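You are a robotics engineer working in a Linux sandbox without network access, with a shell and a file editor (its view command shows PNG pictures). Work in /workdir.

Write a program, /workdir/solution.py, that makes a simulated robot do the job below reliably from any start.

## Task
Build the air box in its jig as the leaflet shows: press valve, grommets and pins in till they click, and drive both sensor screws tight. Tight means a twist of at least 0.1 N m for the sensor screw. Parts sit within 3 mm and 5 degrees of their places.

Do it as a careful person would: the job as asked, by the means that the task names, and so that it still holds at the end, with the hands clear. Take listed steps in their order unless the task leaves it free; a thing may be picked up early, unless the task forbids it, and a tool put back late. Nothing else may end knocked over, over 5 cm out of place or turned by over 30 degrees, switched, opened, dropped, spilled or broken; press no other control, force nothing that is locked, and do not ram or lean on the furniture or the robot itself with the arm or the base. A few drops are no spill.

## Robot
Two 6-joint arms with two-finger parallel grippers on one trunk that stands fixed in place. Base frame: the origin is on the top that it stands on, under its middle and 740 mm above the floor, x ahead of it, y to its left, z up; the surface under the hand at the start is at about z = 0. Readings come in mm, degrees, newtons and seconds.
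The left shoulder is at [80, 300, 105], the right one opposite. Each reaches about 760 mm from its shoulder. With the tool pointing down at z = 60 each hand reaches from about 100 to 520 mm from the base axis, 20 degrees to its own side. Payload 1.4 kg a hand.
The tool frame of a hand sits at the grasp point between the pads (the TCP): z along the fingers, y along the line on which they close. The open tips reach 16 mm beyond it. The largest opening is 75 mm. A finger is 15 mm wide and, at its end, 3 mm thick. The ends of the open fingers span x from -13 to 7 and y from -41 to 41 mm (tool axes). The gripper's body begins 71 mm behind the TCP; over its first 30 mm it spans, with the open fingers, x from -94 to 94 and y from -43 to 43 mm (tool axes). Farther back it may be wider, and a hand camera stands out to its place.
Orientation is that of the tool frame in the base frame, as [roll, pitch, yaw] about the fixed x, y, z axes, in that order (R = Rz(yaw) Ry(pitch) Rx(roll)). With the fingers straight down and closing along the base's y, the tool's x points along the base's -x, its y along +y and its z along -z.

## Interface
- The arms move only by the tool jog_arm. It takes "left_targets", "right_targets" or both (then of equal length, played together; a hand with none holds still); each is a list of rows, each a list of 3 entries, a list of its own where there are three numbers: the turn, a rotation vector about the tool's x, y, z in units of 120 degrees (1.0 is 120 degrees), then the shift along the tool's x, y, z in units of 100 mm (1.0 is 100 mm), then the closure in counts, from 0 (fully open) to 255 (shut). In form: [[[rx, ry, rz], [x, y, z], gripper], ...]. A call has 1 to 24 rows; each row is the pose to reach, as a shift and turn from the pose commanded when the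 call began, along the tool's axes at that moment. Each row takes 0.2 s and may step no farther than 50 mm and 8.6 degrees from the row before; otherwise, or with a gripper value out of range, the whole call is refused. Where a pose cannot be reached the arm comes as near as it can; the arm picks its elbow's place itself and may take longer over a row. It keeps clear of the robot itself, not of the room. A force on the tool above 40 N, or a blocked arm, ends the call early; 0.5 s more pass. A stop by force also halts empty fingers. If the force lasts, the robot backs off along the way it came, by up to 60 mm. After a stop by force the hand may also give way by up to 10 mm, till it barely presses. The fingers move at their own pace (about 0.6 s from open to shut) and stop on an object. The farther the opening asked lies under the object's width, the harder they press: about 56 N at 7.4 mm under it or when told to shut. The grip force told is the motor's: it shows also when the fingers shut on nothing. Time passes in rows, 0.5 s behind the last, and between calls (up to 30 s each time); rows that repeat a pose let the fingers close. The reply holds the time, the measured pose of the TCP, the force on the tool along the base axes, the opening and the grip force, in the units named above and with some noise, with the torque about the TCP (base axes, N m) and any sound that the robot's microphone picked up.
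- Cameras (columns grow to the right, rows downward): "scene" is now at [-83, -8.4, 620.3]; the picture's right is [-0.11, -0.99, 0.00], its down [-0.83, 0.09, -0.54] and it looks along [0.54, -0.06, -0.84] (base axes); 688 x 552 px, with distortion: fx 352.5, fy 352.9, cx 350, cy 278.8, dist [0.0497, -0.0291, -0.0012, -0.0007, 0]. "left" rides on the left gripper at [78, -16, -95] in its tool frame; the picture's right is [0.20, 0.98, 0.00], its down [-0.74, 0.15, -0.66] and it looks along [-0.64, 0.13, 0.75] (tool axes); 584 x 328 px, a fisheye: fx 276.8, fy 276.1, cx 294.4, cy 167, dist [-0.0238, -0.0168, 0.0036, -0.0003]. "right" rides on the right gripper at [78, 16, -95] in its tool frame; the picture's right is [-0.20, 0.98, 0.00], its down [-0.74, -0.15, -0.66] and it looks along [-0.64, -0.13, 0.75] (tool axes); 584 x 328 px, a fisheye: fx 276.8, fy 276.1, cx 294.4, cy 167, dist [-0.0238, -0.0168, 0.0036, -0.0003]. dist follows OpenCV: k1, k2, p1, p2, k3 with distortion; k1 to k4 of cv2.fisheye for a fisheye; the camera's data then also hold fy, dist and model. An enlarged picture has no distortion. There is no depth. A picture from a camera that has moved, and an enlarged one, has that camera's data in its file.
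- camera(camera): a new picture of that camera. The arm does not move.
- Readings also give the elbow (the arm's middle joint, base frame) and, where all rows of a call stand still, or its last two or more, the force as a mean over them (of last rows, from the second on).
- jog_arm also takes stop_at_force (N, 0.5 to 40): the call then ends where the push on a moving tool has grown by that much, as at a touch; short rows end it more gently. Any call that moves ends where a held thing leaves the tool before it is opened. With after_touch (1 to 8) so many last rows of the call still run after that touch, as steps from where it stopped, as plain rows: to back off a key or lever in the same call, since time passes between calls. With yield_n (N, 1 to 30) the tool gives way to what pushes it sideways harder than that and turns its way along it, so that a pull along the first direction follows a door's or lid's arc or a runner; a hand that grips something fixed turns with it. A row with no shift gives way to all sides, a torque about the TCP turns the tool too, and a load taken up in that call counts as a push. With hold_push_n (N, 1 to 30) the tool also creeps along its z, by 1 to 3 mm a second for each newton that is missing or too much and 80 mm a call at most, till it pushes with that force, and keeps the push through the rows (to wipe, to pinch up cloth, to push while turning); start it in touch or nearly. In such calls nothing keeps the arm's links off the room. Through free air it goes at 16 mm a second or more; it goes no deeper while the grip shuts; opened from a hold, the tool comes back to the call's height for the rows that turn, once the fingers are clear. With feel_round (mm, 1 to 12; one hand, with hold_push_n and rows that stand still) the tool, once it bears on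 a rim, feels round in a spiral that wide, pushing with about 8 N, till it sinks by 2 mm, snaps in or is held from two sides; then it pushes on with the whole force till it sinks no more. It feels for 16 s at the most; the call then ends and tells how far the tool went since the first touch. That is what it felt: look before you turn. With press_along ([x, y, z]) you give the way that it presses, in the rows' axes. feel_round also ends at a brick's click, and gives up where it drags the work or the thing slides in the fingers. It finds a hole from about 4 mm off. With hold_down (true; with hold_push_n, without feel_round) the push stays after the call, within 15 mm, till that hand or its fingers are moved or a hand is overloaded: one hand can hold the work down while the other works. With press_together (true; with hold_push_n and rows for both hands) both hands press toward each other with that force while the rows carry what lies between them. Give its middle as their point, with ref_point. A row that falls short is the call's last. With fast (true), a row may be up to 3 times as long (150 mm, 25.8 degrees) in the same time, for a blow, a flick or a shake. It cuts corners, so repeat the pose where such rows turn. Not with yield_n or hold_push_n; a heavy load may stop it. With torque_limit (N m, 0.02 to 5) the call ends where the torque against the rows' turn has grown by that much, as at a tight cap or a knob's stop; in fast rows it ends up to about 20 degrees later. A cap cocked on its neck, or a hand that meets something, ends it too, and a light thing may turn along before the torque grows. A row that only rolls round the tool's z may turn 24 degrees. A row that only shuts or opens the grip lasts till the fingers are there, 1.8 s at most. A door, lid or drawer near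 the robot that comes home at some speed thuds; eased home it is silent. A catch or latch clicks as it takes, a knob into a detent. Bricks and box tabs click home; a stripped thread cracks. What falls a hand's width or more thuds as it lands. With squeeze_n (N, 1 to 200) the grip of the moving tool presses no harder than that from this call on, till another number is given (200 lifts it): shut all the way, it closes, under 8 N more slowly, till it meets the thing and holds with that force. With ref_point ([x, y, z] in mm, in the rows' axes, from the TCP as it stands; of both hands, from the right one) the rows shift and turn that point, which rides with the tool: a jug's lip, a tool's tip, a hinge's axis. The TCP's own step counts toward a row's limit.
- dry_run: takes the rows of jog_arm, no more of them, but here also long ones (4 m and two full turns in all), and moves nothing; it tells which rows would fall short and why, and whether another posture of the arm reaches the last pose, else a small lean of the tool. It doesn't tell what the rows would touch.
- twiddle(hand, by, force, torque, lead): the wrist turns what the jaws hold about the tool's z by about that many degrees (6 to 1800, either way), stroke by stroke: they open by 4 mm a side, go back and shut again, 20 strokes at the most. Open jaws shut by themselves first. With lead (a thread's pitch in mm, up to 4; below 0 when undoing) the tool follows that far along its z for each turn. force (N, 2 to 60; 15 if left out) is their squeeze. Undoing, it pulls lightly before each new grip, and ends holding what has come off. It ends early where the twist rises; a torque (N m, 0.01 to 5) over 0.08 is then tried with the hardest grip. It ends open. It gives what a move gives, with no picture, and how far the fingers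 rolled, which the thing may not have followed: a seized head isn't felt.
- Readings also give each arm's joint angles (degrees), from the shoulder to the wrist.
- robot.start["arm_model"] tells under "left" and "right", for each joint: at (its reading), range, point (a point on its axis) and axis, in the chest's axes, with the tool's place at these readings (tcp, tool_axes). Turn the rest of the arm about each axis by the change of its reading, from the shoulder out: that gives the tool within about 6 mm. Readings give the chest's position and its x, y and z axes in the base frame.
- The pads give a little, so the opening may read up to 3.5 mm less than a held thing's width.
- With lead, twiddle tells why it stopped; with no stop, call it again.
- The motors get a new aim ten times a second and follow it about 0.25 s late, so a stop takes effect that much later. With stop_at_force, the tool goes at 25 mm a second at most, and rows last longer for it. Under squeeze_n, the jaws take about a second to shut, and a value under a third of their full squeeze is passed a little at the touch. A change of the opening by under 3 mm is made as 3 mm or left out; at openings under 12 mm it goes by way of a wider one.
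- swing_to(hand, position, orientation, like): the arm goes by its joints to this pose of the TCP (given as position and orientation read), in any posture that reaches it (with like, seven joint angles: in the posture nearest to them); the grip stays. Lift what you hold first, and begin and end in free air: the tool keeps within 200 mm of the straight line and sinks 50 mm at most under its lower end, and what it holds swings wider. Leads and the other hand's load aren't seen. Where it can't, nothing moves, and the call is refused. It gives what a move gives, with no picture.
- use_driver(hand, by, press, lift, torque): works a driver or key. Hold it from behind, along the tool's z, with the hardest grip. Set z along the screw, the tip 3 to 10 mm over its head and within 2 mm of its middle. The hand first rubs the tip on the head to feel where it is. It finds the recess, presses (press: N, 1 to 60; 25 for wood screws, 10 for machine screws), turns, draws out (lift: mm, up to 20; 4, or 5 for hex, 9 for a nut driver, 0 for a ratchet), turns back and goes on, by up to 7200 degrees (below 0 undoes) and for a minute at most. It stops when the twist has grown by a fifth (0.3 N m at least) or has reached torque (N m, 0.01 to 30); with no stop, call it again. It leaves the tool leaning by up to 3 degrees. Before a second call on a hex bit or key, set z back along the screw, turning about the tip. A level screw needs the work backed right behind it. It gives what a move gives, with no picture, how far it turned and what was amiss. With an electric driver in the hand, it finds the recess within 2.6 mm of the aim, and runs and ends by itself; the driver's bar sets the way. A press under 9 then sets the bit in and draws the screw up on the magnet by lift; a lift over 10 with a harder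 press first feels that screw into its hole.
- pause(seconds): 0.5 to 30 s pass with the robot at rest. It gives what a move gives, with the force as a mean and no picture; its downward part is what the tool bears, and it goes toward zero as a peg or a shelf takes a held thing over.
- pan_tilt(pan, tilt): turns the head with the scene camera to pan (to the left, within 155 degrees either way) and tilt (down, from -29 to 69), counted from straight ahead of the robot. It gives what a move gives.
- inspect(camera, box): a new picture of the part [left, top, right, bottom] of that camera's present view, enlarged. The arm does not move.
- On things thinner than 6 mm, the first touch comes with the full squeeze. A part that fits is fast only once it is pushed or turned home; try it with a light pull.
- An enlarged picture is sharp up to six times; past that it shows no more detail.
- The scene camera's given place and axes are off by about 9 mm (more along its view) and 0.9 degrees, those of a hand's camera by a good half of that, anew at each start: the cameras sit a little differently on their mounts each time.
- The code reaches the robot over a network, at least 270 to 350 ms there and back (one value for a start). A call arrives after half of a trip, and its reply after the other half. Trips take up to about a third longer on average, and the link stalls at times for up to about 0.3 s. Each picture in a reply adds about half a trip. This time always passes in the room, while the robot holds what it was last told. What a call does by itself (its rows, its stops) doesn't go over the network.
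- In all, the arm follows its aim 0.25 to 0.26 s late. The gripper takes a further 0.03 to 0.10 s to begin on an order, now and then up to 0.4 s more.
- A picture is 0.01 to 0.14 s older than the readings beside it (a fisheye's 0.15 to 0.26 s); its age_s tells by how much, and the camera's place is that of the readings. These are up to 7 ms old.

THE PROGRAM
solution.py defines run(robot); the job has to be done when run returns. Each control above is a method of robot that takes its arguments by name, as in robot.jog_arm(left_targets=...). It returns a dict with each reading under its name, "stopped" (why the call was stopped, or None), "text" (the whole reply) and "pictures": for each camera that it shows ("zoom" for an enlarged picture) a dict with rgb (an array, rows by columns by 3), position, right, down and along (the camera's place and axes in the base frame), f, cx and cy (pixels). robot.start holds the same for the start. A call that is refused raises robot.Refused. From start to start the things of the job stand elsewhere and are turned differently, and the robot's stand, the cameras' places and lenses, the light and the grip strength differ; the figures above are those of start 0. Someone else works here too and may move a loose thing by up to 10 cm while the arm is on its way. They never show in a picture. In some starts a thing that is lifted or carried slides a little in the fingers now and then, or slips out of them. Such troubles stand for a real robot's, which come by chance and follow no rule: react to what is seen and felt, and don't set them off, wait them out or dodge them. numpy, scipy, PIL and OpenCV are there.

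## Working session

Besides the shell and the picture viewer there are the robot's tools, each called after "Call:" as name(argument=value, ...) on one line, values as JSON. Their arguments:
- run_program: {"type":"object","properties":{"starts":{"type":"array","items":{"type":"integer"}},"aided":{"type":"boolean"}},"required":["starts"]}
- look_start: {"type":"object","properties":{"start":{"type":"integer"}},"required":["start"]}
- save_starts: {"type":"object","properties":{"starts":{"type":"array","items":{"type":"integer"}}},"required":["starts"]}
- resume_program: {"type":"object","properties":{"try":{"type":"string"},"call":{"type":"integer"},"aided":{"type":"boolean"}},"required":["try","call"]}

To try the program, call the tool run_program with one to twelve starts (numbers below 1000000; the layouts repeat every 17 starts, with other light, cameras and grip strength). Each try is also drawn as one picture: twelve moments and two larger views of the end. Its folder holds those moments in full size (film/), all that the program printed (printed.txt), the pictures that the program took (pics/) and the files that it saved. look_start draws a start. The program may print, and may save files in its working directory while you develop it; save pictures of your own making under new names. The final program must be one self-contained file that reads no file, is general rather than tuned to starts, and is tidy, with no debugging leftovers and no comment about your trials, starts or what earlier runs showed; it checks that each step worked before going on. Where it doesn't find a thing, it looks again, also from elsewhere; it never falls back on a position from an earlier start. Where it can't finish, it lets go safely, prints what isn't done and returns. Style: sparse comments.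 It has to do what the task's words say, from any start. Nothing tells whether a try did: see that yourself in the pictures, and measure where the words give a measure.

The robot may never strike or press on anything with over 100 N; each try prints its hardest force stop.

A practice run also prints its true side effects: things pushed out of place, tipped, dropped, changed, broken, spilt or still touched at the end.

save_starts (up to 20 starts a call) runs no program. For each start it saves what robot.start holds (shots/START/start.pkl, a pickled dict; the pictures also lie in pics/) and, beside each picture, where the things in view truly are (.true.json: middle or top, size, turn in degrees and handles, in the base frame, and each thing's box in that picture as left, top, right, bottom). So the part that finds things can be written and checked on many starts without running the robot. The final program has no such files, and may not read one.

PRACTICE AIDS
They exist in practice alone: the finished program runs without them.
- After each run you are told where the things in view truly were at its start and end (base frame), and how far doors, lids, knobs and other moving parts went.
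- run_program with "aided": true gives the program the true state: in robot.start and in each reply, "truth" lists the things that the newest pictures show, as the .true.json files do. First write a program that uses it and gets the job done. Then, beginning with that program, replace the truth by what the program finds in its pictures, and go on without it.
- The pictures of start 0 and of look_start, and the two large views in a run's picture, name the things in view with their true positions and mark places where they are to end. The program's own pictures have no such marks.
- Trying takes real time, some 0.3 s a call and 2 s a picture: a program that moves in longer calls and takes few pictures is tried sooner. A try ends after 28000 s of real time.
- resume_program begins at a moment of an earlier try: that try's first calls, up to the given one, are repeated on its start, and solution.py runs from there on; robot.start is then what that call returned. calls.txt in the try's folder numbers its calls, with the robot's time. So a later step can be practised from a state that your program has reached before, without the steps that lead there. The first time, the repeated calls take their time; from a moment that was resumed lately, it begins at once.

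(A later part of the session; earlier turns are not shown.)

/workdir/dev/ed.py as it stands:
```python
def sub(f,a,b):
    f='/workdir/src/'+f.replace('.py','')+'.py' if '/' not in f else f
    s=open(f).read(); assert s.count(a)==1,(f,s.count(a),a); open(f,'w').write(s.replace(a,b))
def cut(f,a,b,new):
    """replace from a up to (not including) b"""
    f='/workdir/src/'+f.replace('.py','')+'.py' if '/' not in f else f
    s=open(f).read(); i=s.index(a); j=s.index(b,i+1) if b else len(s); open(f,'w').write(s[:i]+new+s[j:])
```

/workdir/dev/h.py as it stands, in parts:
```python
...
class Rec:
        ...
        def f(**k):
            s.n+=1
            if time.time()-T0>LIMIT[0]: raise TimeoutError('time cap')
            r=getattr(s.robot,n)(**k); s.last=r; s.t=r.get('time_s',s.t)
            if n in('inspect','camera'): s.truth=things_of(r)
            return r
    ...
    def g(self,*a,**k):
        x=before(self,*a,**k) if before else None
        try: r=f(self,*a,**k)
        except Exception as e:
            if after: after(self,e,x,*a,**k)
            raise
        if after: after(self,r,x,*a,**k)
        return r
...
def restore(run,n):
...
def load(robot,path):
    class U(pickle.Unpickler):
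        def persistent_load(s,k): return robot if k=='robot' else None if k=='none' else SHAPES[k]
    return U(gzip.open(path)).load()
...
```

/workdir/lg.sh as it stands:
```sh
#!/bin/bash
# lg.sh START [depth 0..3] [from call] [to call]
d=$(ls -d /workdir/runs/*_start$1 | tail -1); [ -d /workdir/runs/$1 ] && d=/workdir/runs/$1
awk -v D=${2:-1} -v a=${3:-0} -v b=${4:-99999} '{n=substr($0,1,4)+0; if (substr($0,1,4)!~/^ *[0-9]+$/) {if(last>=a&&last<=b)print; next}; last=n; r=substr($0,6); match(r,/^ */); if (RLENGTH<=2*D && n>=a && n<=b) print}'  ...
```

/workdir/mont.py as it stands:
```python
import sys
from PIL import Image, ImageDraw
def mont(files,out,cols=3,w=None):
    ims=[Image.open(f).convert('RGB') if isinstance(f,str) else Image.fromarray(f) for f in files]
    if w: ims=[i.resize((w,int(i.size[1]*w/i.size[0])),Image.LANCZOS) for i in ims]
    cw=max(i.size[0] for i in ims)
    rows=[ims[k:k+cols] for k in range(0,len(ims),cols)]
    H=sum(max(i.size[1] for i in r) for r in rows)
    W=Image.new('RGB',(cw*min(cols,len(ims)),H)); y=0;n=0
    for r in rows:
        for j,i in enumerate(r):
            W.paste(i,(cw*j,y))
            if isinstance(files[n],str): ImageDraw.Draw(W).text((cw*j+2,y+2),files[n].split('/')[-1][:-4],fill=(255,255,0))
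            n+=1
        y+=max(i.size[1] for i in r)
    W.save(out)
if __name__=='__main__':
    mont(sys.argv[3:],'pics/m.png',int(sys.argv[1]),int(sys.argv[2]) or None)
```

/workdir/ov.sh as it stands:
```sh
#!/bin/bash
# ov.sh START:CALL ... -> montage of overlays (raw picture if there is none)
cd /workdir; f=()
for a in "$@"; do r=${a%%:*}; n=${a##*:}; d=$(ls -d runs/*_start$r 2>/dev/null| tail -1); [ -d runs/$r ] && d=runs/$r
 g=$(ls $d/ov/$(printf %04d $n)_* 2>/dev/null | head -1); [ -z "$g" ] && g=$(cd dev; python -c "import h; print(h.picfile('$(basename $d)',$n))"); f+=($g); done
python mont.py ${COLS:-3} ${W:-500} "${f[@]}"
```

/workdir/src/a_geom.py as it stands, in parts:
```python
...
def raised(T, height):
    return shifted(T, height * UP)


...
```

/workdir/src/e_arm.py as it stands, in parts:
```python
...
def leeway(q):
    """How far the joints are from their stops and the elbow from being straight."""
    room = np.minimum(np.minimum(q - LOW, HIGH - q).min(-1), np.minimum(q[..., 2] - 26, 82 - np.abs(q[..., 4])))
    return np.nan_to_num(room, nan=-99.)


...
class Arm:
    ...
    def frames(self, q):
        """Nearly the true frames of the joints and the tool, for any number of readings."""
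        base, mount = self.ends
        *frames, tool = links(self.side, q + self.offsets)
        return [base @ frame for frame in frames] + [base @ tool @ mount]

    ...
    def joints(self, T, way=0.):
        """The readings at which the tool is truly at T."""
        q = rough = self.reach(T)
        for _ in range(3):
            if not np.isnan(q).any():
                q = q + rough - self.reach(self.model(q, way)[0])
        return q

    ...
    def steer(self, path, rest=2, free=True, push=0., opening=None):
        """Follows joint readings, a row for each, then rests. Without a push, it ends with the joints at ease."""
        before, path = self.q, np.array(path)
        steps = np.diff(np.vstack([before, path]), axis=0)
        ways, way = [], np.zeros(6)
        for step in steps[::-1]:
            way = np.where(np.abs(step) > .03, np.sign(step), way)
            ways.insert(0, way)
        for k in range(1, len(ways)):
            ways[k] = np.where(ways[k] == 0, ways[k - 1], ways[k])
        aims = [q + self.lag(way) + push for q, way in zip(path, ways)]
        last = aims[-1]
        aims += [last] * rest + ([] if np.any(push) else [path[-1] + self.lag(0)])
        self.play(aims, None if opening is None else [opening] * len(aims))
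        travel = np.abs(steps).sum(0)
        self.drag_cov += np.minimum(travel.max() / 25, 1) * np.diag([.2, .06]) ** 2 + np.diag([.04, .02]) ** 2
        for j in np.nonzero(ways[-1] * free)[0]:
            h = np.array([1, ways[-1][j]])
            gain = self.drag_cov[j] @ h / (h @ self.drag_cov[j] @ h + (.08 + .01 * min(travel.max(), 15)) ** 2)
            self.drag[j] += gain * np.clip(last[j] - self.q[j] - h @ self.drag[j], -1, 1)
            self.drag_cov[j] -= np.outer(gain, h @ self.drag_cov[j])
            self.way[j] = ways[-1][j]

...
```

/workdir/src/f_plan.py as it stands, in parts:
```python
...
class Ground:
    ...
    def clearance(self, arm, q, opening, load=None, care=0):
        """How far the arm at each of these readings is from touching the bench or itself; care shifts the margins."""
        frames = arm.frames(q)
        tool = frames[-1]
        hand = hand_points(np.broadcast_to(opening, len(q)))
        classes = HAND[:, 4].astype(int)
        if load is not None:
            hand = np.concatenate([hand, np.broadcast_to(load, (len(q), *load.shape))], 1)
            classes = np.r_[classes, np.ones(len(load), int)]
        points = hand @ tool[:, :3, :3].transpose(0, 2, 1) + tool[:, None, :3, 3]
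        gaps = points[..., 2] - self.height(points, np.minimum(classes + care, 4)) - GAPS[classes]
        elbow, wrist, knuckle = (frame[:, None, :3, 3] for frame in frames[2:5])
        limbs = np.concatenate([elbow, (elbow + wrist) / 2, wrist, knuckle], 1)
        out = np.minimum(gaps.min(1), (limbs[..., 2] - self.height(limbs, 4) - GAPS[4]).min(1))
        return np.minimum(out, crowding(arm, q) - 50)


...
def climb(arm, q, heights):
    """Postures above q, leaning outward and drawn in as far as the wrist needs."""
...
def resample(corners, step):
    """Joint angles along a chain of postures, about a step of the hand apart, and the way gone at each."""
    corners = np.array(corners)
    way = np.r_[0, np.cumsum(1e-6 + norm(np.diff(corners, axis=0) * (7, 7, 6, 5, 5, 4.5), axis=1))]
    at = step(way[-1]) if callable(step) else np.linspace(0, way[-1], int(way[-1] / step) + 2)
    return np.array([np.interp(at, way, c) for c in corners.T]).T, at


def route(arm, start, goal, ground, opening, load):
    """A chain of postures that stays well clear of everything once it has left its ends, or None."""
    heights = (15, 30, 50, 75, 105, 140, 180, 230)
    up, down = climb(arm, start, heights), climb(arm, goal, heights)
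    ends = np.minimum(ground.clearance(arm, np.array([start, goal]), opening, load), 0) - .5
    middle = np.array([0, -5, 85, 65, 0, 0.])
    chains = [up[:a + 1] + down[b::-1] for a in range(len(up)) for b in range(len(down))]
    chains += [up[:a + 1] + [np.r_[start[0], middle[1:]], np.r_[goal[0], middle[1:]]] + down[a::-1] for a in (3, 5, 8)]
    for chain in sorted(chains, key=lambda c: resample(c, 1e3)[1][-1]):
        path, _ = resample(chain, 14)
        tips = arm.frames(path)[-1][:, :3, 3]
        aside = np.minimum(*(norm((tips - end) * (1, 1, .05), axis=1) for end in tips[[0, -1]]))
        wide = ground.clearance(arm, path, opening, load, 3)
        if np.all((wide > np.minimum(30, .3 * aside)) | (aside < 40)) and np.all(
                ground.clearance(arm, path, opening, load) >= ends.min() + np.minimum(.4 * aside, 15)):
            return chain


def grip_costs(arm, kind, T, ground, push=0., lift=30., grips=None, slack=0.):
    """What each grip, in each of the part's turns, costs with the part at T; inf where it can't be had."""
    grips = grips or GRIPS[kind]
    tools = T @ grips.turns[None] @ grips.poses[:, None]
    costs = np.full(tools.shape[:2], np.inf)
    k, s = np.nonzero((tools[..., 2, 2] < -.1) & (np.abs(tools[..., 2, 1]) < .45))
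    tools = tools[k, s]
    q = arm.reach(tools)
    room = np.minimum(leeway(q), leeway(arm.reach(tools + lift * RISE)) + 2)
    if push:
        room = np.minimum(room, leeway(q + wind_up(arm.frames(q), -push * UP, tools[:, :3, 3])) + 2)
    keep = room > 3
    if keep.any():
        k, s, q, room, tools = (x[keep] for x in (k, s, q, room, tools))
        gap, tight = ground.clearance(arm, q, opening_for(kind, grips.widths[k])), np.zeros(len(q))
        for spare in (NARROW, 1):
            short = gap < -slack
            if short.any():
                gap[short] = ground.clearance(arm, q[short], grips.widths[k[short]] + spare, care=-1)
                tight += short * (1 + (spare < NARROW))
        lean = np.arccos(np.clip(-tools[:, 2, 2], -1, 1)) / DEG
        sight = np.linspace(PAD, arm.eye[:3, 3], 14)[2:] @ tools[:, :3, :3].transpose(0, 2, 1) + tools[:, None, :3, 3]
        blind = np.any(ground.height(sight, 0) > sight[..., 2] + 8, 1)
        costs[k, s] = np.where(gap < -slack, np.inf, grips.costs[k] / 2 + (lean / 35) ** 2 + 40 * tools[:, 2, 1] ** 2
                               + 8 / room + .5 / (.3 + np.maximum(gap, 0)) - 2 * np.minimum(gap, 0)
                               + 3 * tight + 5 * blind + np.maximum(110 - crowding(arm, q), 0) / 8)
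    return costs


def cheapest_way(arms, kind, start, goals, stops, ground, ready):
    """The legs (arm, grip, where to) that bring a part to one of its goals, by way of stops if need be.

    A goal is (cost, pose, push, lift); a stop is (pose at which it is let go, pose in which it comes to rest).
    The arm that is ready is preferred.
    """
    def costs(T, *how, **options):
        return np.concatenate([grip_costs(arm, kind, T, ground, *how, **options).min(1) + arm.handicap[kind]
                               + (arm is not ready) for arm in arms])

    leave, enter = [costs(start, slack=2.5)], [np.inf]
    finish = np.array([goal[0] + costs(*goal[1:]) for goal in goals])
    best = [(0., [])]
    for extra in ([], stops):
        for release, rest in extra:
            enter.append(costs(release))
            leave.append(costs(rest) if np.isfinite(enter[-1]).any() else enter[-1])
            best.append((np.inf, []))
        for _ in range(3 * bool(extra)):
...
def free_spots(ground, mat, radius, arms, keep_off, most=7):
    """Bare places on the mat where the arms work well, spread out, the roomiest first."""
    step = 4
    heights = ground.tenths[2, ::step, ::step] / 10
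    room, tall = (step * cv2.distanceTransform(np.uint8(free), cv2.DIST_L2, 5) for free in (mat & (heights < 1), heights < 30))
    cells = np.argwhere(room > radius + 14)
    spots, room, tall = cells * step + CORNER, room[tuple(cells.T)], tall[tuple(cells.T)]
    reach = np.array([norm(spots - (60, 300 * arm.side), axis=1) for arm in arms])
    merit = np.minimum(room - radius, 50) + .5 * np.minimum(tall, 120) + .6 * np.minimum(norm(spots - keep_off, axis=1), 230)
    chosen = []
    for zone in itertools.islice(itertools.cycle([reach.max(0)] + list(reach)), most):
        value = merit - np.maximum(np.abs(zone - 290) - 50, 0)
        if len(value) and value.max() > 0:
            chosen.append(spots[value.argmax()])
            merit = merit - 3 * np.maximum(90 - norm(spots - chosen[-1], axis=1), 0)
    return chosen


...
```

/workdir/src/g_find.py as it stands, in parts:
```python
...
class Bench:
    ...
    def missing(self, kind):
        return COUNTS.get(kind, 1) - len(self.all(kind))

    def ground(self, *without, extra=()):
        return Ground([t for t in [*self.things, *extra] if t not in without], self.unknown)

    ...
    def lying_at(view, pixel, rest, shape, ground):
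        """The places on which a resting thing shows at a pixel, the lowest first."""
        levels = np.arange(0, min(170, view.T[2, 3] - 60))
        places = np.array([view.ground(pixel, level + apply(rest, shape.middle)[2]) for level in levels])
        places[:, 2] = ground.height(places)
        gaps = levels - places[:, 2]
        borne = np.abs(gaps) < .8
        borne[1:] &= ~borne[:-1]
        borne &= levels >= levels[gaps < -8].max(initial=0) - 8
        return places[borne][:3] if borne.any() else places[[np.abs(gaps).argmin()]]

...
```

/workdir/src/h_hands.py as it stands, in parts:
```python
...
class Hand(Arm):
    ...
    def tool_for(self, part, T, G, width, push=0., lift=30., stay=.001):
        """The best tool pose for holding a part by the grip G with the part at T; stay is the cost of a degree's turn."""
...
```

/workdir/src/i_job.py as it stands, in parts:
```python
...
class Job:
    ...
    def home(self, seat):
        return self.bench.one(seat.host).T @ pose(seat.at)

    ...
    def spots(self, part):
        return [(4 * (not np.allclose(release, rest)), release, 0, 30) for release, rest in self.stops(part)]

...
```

```bash
cd /workdir/dev; cat > e1.py <<'F'
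from ed import *
sub('g_find','np.arange(0, min(170, view.T[2, 3] - 60))','np.arange(0, np.clip(view.T[2, 3] - 60, 1, 170))')
sub('g_find','return COUNTS.get(kind, 1) - len(self.all(kind))','return max(0, COUNTS.get(kind, 1) - len(self.all(kind)))')
sub('f_plan','''        limbs = np.concatenate([elbow, (elbow + wrist) / 2, wrist, knuckle], 1)
''','''        motor = knuckle - np.array([[35], [68]]) * frames[3][:, None, :3, 0]
        limbs = np.concatenate([elbow, (elbow + wrist) / 2, wrist, knuckle, motor], 1)
''')
cut('f_plan','def route(','def grip_costs','''def route(arm, start, goal, ground, opening, load):
    """A chain of postures that stays well clear of everything once it has left its ends, or as clear as can be; or None."""
    heights = (15, 30, 50, 75, 105, 140, 180, 230)
    up, down = climb(arm, start, heights), climb(arm, goal, heights)
    ends = min(ground.clearance(arm, np.array([start, goal]), opening, load).min(), 0) - .5

    def chains():
        yield [up[:a + 1] + down[b::-1] for a in range(len(up)) for b in range(len(down))]
        middle = np.array([-5, 85, 65, 0, 0.])
        vias = [[np.r_[start[0], middle], np.r_[goal[0], middle]]]
        vias += [[q] for q in np.where(arm.chance.random((60, 6)) < .5, up[4], down[4]) + arm.chance.normal(0, 12, (60, 6))
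                 if leeway(q) > 5 and ground.clearance(arm, q[None], opening, load, 3) > 30]
        yield [up[:a + 1] + via + down[b::-1] for via in vias[:25] for a, b in ((1, 1), (3, 3), (5, 5), (8, 8), (1, 5), (5, 1))]

    fallbacks = [(0., None)]
    for options in chains():
        for chain in sorted(options, key=lambda c: resample(c, 1e3)[1][-1]):
            path, way = resample(chain, 14)
            tips = arm.frames(path)[-1][:, :3, 3]
            aside = np.minimum(*(norm((tips - end) * (1, 1, .05), axis=1) for end in tips[[0, -1]]))
            spare = ground.clearance(arm, path, opening, load) - ends
            wide = np.where(aside < 40, 99, ground.clearance(arm, path, opening, load, 3))
            if np.all(spare >= np.minimum(.4 * aside, 15)) and np.all(wide > np.minimum(30, .3 * aside)):
                return chain
            if np.all(spare >= np.minimum(.1 * aside, 4)):
                fallbacks.append((np.min(spare / (np.minimum(aside, 60) + 1)), chain))
    return max(fallbacks, key=lambda f: f[0])[1]


''')
sub('f_plan','path, way = resample(chain, 14)','path, _ = resample(chain, 14)')
sub('f_plan','''    merit = np.minimum(room - radius, 50) + .5 * np.minimum(tall, 120) + .6 * np.minimum(norm(spots - keep_off, axis=1), 230)
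''','''    merit = (np.minimum(room - radius, 50) + .5 * np.minimum(tall, 120) + .6 * np.minimum(norm(spots - keep_off, axis=1), 230)
             - np.maximum(190 - norm(spots, axis=1), 0) - np.maximum(110 - spots[:, 0], 0))
''')
sub('f_plan','def cheapest_way(arms, kind, start, goals, stops, ground, ready):','def cheapest_way(arms, kind, start, goals, stops, ground, ready, slack):')
sub('f_plan','leave, enter = [costs(start, slack=2.5)], [np.inf]','leave, enter = [costs(start, slack=slack)], [np.inf]')
sub('f_plan','The arm that is ready is preferred.','The arm that is ready is preferred; slack is how far the first grip may cut into the margins.')
sub('e_arm','''        aims = [q + self.lag(way) + push for q, way in zip(path, ways)]
''','''        aims = list(path + [self.lag(way) for way in ways] + push)
''')
F
python3 e1.py; cat > q4.py <<'F'
from h import *
h,v=restore(128,329); j=h.job; seat=SEATS[2]; p=h.held
tool=h.tool_for(p,j.home(seat),inv(h.grip),h.grip_width,30,23); goal=h.joints(raised(tool,23)); g=h.bench.ground(p)
print(h.q,goal); t=time.time()
c=route(h,h.q,goal,g,h.width,h.load()); print(np.array(c),time.time()-t)
path=resample(c,40)[0]; print(g.clearance(h,path,h.width,h.load(),3),g.clearance(h,path,h.width,h.load(),0))
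F
python3 q4.py; cat p1.py
```

```text
[ 87.84  37.73  68.5   72.21 -10.49  89.78] [51.54 17.31 86.75 63.93  1.43 -6.6 ]
[[ 87.84  37.73  68.5   72.21 -10.49  89.78]
 [ 87.82  37.61  65.29  75.53 -10.49  89.76]
 [ 64.74  23.2   63.23  74.92  -3.74  64.09]
 [ 51.52  17.37  83.27  67.35   1.43  -6.62]
 [ 51.54  17.31  86.75  63.93   1.43  -6.6 ]] 0.5306286811828613
[22.83 45.23 55.61 45.28 41.83 46.29 57.57 66.94 76.03 76.31 76.71 65.89 47.68 41.68 35.76 15.39 -1.49] [22.83 45.23 55.61 45.28 41.83 46.29 57.57 66.94 76.03 76.31 76.71 77.2  77.74 54.25 35.76 29.89 13.01]
from lay import *
import time
class R: start=pickle.load(open('/workdir/shots/0/start.pkl','rb'))
def show(legs,kind):
    out=[]
    for n,(a,k,T) in enumerate(legs):
        G=GRIPS[kind].poses[k]
        out.append(f"{a.name[0]}{angle(G[:3,2],-UP):.0f}"+(f"@{T[:2,3].round().astype(int).tolist()}".replace(' ','') if n<len(legs)-1 else ''))
    return ' '.join(out)
def scene(s):
    job=Job(R); b=job.bench
    b.things+=plates(s)[:3]+[x for x in map(from_truth,truth(s)) if x]
    for t in truth(s):
        if t['name'] not in NAMES and 'driver' not in t['name']:
            x=Shape(50); x.block(-t['size'][0]/2,t['size'][0]/2,-t['size'][1]/2,t['size'][1]/2,0,t['foot_top_z'][1]); b.things.append(Thing(x.done(),pose((*t['centre'][:2],0),rz(t['yaw'])),'x'))
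    dx,dy=SHIFT[s]; b.mat[105:275,(1100-700+dy)//4:(1100+500+dy)//4]=True
    return job,b
if __name__=='__main__':
  for s in map(int,sys.argv[1:]):
    t0=time.time(); job,b=scene(s); jig=b.one('jig'); out=[]
    for t in list(job.in_the_way()):
        out.append('mv'+t.kind[:3]); r=job.plan(t,job.spots(t))
        if r is None: out.append(f'!!clear {t.kind}'); continue
        t.T=r[1][-1][2]
    for seat in SEATS:
        c=b.loose(seat.kind)
        if not c: continue
        t=c[0]; goal=job.home(seat)
        r=job.plan(t,job.goals(seat)); g=b.ground(t)
        if r is None:
            out.append(f'!!{t.kind}{t.middle.round()}({[int(np.isfinite(grip_costs(a,t.kind,T,g,*h)).sum()) for T,h in ((t.T,()),(goal,(seat.push,seat.lift))) for a in job.hands]})')
        elif r[0]>11 or len(r[1])>1: out.append(f'{t.kind[:3]} {r[0]:.0f} '+show(r[1],t.kind)+(' TILT' if angle(r[1][-1][2][:3,2],UP)>2 else ''))
        t.T=goal; b.fitted.append(t)
    print(s,f'{time.time()-t0:.0f}s',' | '.join(out),flush=True)
```

```bash
cd /workdir; grep -H "!!" runs/033_*/log.txt | cut -c10-120; s=$(grep -l "no way to move the screw" runs/033_*/log.txt | head -1); grep -B22 -A6 "no way to move the screw" $s | cut -c1-150 | head -60
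```

```text
start119/log.txt:  13 !! Setback: the jig is not in view
start119/log.txt: 249 !! Setback: no way to move the screw
start119/log.txt: 421 !! Setback: no clear way
start119/log.txt: 565 !! Setback: the grommet does not go in
start119/log.txt: 707 !! Setback: no room for the hand at the grommet
start119/log.txt: 727 !! Setback: no room for the hand at the grommet
start119/log.txt: 747 !! Setback: no room for the hand at the grommet
start120/log.txt: 269 !! Setback: the grommet is not where it was
start120/log.txt: 528 !! Setback: the grommet does not go in
start120/log.txt: 855 !! Setback: the pin does not go in
start120/log.txt: 861 !! Setback: no room for the hand at the pin
start120/log.txt:1006 !! Setback: the pin does not go in
start121/log.txt: 234 !! Setback: the housing is not where it was
start121/log.txt: 270 !! Setback: no housing is to be seen
start121/log.txt: 302 !! Setback: no housing is to be seen
start122/log.txt: 128 !! Setback: the housing is not where it was
start122/log.txt: 346 !! Setback: no room for the hand at the housing
start122/log.txt: 537 !! Setback: the housing is not where it was
start123/log.txt:  78 !! Setback: the screw is not where it was
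start123/log.txt: 422 !! Setback: the cover is not where it was
start123/log.txt: 700 !! Setback: the pin does not go in
start123/log.txt: 927 !! Setback: the pin does not go in
start123/log.txt:1139 !! Setback: the pin does not go in
start126/log.txt: 651 !! Setback: the pin is not where it was
start126/log.txt: 946 !! Setback: the pin is not where it was
start126/log.txt:1023 !! Setback: neither hand can get there
start128/log.txt: 329 !! Setback: no clear way
start128/log.txt: 331 !! Setback: no clear way
start128/log.txt: 333 !! Setback: no clear way
start129/log.txt: 278 !! Setback: the grommet is not where it was
start129/log.txt: 502 !! Setback: the grommet is not where it was
 227     grip [0.6 -0.0 -0.5 -0.1 0.9 0.0] sup 0.87 w 19.50 TRUE-est [10.4 -3.1 -1.4] tilt 1/1
 227       locate r [0.4 -0.1 -0.9 -0.1 -0.0 0.1] jig0.83 rac0.86
 228       settle 0.38
 232       locate r [1.0 -0.1 -0.1 0.0 -0.0 0.0] jig0.76 rac0.93
 232     see valve  [0.9 -0.7 -0.1 0.1 -0.1 0.0] sup 0.80 TRUE-est [9.1 -3.3 -0.0] tilt 0/0
 232       plan pin [264.4 33.1 20.0] 1.1s 1.33 r80
 232   pick right pin k 51 at [264.4 33.1 20.0] tilt 89
 235       locate r [-0.9 -0.1 0.1 0.1 -0.1 -0.2] jig0.78 rac0.87 fil0.79
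 235     see pin  [3.0 -0.4 0.0 -0.1 0.1 -0.8] sup 0.85 TRUE-est [11.5 -3.7 -0.1] tilt 90/89
 235     way_in lean 9 aside 0.00 spare 12.00
 236       settle 0.32
 237       settle 0.68
 238     shut 14.70
 240     grip [-0.6 0.1 -0.7 0.0 -0.3 0.2] sup 0.70 w 14.70 TRUE-est [10.9 -2.5 0.1] tilt 90/90
 240       locate r [-0.8 0.1 0.2 0.0 0.0 0.1] jig0.80 rac0.89 fil0.78
 240   set_down [148.0 -534.5 8.0] tilt 90
 244     grip [0.2 0.0 -0.1 -0.2 0.9 -1.0] sup 0.67 w 14.70 TRUE-est [9.5 -4.1 -2.8] tilt 90/89
 244       locate r [0.0 0.0 0.0 0.0 0.0 0.0]
 245       settle 0.67
 249       locate r [0.0 0.0 0.0 0.0 0.0 0.0]
 249     see pin  [4.1 -0.9 0.1 0.3 -0.0 -1.2] sup 0.75 TRUE-est [9.9 -1.1 -0.1] tilt 90/90
 249       plan screw [369.2 -208.6 16.9] 8.0s None
 249 !! Setback: no way to move the screw
 249    at persist fit make_room fetch
 249   recover
 291   survey  MISSING screw
 291     found cover [478.4 -417.2 40.1] TRUE-est [8.6 -4.8 -1.1] tilt 0/0 dyaw -1
 291     found sensor [178.9 -192.1 24.0] TRUE-est [11.1 -0.9 0.0] tilt 0/0 dyaw -1
 291     found grommet [74.7 8.4 11.5] TRUE-est [14.3 -1.4 -0.5] tilt 0/1
```

```bash
cd /workdir; grep -H -A1 "!!" runs/033_*/log.txt | grep " at " | cut -c10-140; ./lg.sh 120 2 262 270; ./lg.sh 129 2 270 279;  ./lg.sh 129 2 490 503; ./lg.sh 122 2 335 347
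```

```text
start119/log.txt-  13    at persist take_stock survey find_plates
start119/log.txt- 249    at persist fit make_room fetch
start119/log.txt- 421    at persist fit fetch pick travel
start119/log.txt- 565    at persist fit insert
start119/log.txt: 707 !! Setback: no room for the hand at the grommet
start119/log.txt- 707    at persist fit fetch pick tool_for
start119/log.txt: 727 !! Setback: no room for the hand at the grommet
start119/log.txt- 727    at persist fit fetch pick tool_for
start119/log.txt: 747 !! Setback: no room for the hand at the grommet
start119/log.txt- 747    at persist fit fetch pick tool_for
start120/log.txt- 269    at persist fit fetch pick see_part
start120/log.txt- 528    at persist fit insert
start120/log.txt- 855    at persist fit insert
start120/log.txt: 861 !! Setback: no room for the hand at the pin
start120/log.txt- 861    at persist recover put_away set_down tool_for
start120/log.txt-1006    at persist fit insert
start121/log.txt- 234    at persist fit secure gauge
start121/log.txt- 270    at persist fit candidates
start121/log.txt- 302    at persist fit candidates
start122/log.txt- 128    at persist fit fetch pick
start122/log.txt: 346 !! Setback: no room for the hand at the housing
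start122/log.txt- 346    at persist fit insert hover tool_for
start122/log.txt- 537    at persist fit secure gauge
start123/log.txt-  78    at persist take_stock see_part
start123/log.txt- 422    at persist fit fetch pick see_part
start123/log.txt- 700    at persist fit insert
start123/log.txt- 927    at persist fit insert
start123/log.txt-1139    at persist fit insert
start126/log.txt- 651    at persist fit secure gauge
start126/log.txt- 946    at persist fit secure gauge
start126/log.txt-1023    at persist fit secure watch best_hand
start128/log.txt- 329    at persist fit insert travel
start128/log.txt- 331    at persist recover put_away set_down travel
start128/log.txt- 333    at persist recover put_away set_down travel
start129/log.txt- 278    at persist fit fetch pick see_part
start129/log.txt- 502    at persist fit fetch pick
 265     gauge valve [-0.1 -0.2 0.1 0.3 0.2 0.0] sup 0.95 TRUE-est [-1.1 0.6 -0.0] tilt 2/0
 265 STEP 3 fit the grommet robot 485s real 547s cpu 91s mem 308
 265   pick left grommet k 33 at [359.9 420.1 11.3] tilt 0
 269     see grommet the grommet is not where it was [0.0 0.0 0.0 0.0 0.0 0.0] sup 0.01 TRUE-est [12.1 53.9 1.7] tilt 66/0
 269   pick -> the grommet is not where it was w 40.50
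 269 !! Setback: the grommet is not where it was
 269    at persist fit fetch pick see_part
 269   recover
 273   pick right grommet k 36 at [263.4 -569.8 11.2] tilt 0
 278     see grommet the grommet is not where it was [0.0 0.0 0.0 0.0 0.0 0.0] sup 0.02 
 278   pick -> the grommet is not where it was w 41.00
 278 !! Setback: the grommet is not where it was
 278    at persist fit fetch pick see_part
 278   recover
 490     see grommet False [-9.0 5.5 -2.7 -1.7 -36.5 -4.1] sup 0.93 TRUE-est [-1.0 -2.5 -0.6] tilt 66/65
 490   pick right grommet k 30 at [47.0 -106.5 13.6] tilt 65
 495     see grommet  [0.8 -3.8 -0.2 -0.1 0.3 -0.2] sup 0.84 TRUE-est [-1.8 1.3 -0.4] tilt 66/66
 495     way_in lean 41 aside 0.00 spare 12.00
 496     TEXT ['the right forearm leant on something, up to 5 N'] 
 497     TEXT ['the right forearm leant on something, up to 22 N'] 
 498     TEXT ['the right forearm leant on something, up to 24 N'] 
 499     TEXT ['the right forearm leant on something, up to 29 N'] 
 500     TEXT ['the right forearm leant on something, up to 24 N'] 
 500     shut 0.00
 501     TEXT ['the right forearm leant on something, up to 24 N'] 
 502     TEXT ['the right forearm leant on something, up to 22 N'] 
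 502   pick -> the grommet is not where it was w 12.00
 502 !! Setback: the grommet is not where it was
 502    at persist fit fetch pick
 502   recover
 339     enter 14.25 [-0.4 -1.3 14.3 -0.9 -1.1 0.3] 
 341     grip [-1.3 0.1 2.5 0.1 -0.1 0.0] sup 0.67 w 3.50 TRUE-est [-0.8 7.0 0.1] tilt 2/0 dyaw 0
 346     grip [-3.7 -0.5 -3.4 -0.1 3.0 -0.1] sup 0.67 w 3.50 TRUE-est [0.3 9.3 -4.1] tilt 2/4 dyaw -0
 346 !! Setback: no room for the hand at the housing
 346    at persist fit insert hover tool_for
 346   recover
```

```bash
cd /workdir; ./lg.sh 122 2 150 347 | grep -v "found\|survey" | cut -c1-130 | tail -42; ./lg.sh 121 2 195 235 | cut -c1-130; COLS=2 W=640 ./ov.sh 122:341 122:346
```

```text
 181     grip [0.3 0.2 0.5 -0.1 -0.3 0.1] sup 0.71 w 3.50 TRUE-est [-1.1 4.5 -0.9] tilt 2/1 dyaw -0
 188     enter 14.57 [-0.1 -1.5 14.6 -0.3 -0.7 0.3] 
 190     grip [-0.2 0.1 -0.3 -0.1 0.4 0.0] sup 0.70 w 3.50 TRUE-est [-1.1 5.1 -1.0] tilt 1/1 dyaw -1
 196     grip [0.1 0.0 -0.0 0.1 -0.0 0.1] sup 0.70 w 3.50 TRUE-est [-0.8 4.8 -0.7] tilt 2/1 dyaw 0
 202     grip [0.1 0.0 -0.1 0.0 -0.0 0.0] sup 0.70 w 3.50 TRUE-est [-0.7 4.8 -1.1] tilt 2/1 dyaw 0
 208     grip [0.3 0.0 0.4 0.1 -0.3 0.0] sup 0.72 w 3.50 TRUE-est [-0.8 4.7 -1.1] tilt 2/1 dyaw 0
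 215     enter 14.34 [-0.7 -1.3 14.3 -0.1 -0.9 0.5] 
 217     grip [-0.1 -0.1 -0.1 0.0 0.0 -0.1] sup 0.71 w 3.50 TRUE-est [-0.9 5.0 -1.0] tilt 1/1 dyaw 0
 223     grip [0.0 0.0 0.0 -0.0 0.0 0.1] sup 0.72 w 3.50 TRUE-est [-1.4 4.7 0.3] tilt 2/1 dyaw -0
 225     grip [0.2 0.0 -0.1 0.0 -0.1 0.0] sup 0.71 w 3.50 TRUE-est [-1.4 4.8 -0.3] tilt 2/1 dyaw -0
 228     grip [-0.2 -0.0 0.0 -0.0 0.1 -0.0] sup 0.70 w 3.50 TRUE-est [-0.9 4.6 -1.3] tilt 2/1 dyaw 0
 230     enter 14.44 [-0.0 -1.1 14.4 -1.7 -0.8 0.7] 
 232     grip [0.8 0.5 -0.0 -0.3 -0.1 0.3] sup 0.72 w 3.70 TRUE-est [-1.3 4.5 -0.9] tilt 1/0 dyaw -0
 235     grip [-1.8 -0.4 1.2 0.3 0.4 -0.2] sup 0.70 w 3.50 TRUE-est [-0.7 6.5 0.1] tilt 2/1 dyaw 0
 242     grip [0.9 -0.0 -1.0 -0.1 -0.3 -0.1] sup 0.71 w 3.50 TRUE-est [-1.3 4.6 -0.7] tilt 2/1 dyaw -0
 244     enter 14.53 [-0.4 -1.3 14.5 -0.4 -0.7 0.4] 
 246     grip [0.3 -0.1 -0.2 0.0 -0.1 -0.1] sup 0.71 w 3.50 TRUE-est [-0.8 4.1 -0.6] tilt 0/2 dyaw 0
 253     grip [-0.3 -0.3 -0.2 0.2 0.2 -0.1] sup 0.72 w 3.50 TRUE-est [-1.1 3.7 -0.4] tilt 2/1 dyaw -0
 255     enter 14.19 [-0.5 -2.1 14.2 -1.5 -1.0 0.3] 
 257     grip [3.5 0.3 1.1 0.2 -2.1 0.0] sup 0.58 w 3.70 TRUE-est [-0.2 0.8 1.3] tilt 1/1 dyaw 0
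 264     grip [-3.2 0.0 -1.0 -0.4 2.2 0.2] sup 0.73 w 3.50 TRUE-est [-0.7 4.8 -0.2] tilt 2/3 dyaw -0
 271     grip [0.2 -0.1 -0.2 0.1 -0.1 -0.0] sup 0.73 w 3.50 TRUE-est [-0.8 3.5 -1.1] tilt 2/1 dyaw 0
 273     enter 14.40 [-0.3 -1.3 14.4 -0.6 -0.8 0.2] 
 275     grip [3.2 0.1 1.1 0.2 -2.0 -0.2] sup 0.57 w 3.70 TRUE-est [-0.8 0.7 1.5] tilt 1/1 dyaw 0
 280     grip [-4.8 -0.1 0.7 -0.1 2.3 0.1] sup 0.70 w 3.50 TRUE-est [-0.4 6.6 0.1] tilt 2/3 dyaw 0
 287     grip [1.3 -0.4 -2.0 0.1 -0.1 -0.2] sup 0.71 w 3.50 TRUE-est [-0.4 4.2 -1.6] tilt 2/1 dyaw 1
 294     grip [0.5 0.2 0.1 -0.1 -0.2 0.1] sup 0.74 w 3.50 TRUE-est [0.1 3.0 -0.4] tilt 2/1 dyaw 0
 297     enter 14.58 [-0.2 -0.6 14.6 -0.2 -0.9 0.1] 
 299     grip [-1.7 0.2 3.4 0.1 0.0 0.0] sup 0.64 w 3.70 TRUE-est [-0.7 7.6 0.3] tilt 1/0 dyaw 0
 306     grip [2.2 0.0 -2.9 -0.2 -0.1 0.1] sup 0.74 w 3.50 TRUE-est [-0.5 4.3 0.3] tilt 2/1 dyaw -0
 310     grip [-0.2 0.0 -0.4 -0.1 0.2 0.0] sup 0.72 w 3.50 TRUE-est [-0.9 4.5 -0.4] tilt 1/1 dyaw 0
 312     enter 14.44 [-0.4 -2.5 14.4 -1.0 -1.2 0.1] 
 314     grip [2.8 -0.5 -2.9 0.3 3.3 -0.2] sup 0.73 w 3.50 TRUE-est [-0.5 3.9 -0.7] tilt 2/3 dyaw -0
 320     grip [0.0 0.3 0.8 -0.1 -0.1 0.2] sup 0.75 w 3.50 TRUE-est [-0.6 4.8 -0.8] tilt 2/2 dyaw 0
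 326     grip [-0.1 0.1 0.2 -0.0 -0.0 0.0] sup 0.75 w 3.50 TRUE-est [-0.1 4.2 -0.5] tilt 2/2 dyaw -0
 332     grip [0.1 0.0 -0.1 -0.0 -0.0 0.0] sup 0.75 w 3.50 TRUE-est [-0.3 4.0 -0.9] tilt 2/2 dyaw 0
 339     enter 14.25 [-0.4 -1.3 14.3 -0.9 -1.1 0.3] 
 341     grip [-1.3 0.1 2.5 0.1 -0.1 0.0] sup 0.67 w 3.50 TRUE-est [-0.8 7.0 0.1] tilt 2/0 dyaw 0
 346     grip [-3.7 -0.5 -3.4 -0.1 3.0 -0.1] sup 0.67 w 3.50 TRUE-est [0.3 9.3 -4.1] tilt 2/4 dyaw -0
 346 !! Setback: no room for the hand at the housing
 346    at persist fit insert hover tool_for
 346   recover
 196     enter 5.54 [0.4 0.7 5.5 -0.1 -0.9 0.4] 
 198     grip [0.4 -0.6 -0.9 0.4 0.2 -0.3] sup 0.75 w 3.60 TRUE-est [-0.8 0.5 0.7] tilt 1/1 dyaw -0
 204     grip [-0.2 0.4 0.7 -0.3 0.1 0.2] sup 0.76 w 3.60 TRUE-est [0.2 -0.5 0.6] tilt 1/1 dyaw 0
 210     grip [0.4 0.2 -0.1 -0.2 -0.1 0.0] sup 0.76 w 3.60 TRUE-est [0.3 -0.1 0.4] tilt 0/1 dyaw 0
 216     grip [0.0 0.1 0.0 -0.0 0.0 0.0] sup 0.76 w 3.60 TRUE-est [0.2 -0.5 0.0] tilt 0/1 dyaw 0
 223     enter 6.15 [-0.1 0.4 6.2 0.3 -1.4 0.6] 
 225     grip [-0.1 -0.7 -0.7 0.5 0.1 -0.3] sup 0.75 w 3.60 TRUE-est [-0.9 -0.2 -0.2] tilt 0/0 dyaw 0
 227     grip [0.0 0.2 0.1 -0.1 -0.0 0.1] sup 0.77 w 3.60 TRUE-est [-0.2 0.4 0.8] tilt 2/2 dyaw -0
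 229     enter 5.10 [0.2 0.4 5.1 0.4 -0.8 0.2] 
 234     gauge housing the housing is not where it was sup 0.29 TRUE-est [-2.3 0.9 0.8] tilt 6/1 dyaw -0
 234 !! Setback: the housing is not where it was
 234    at persist fit secure gauge
 234   recover
```

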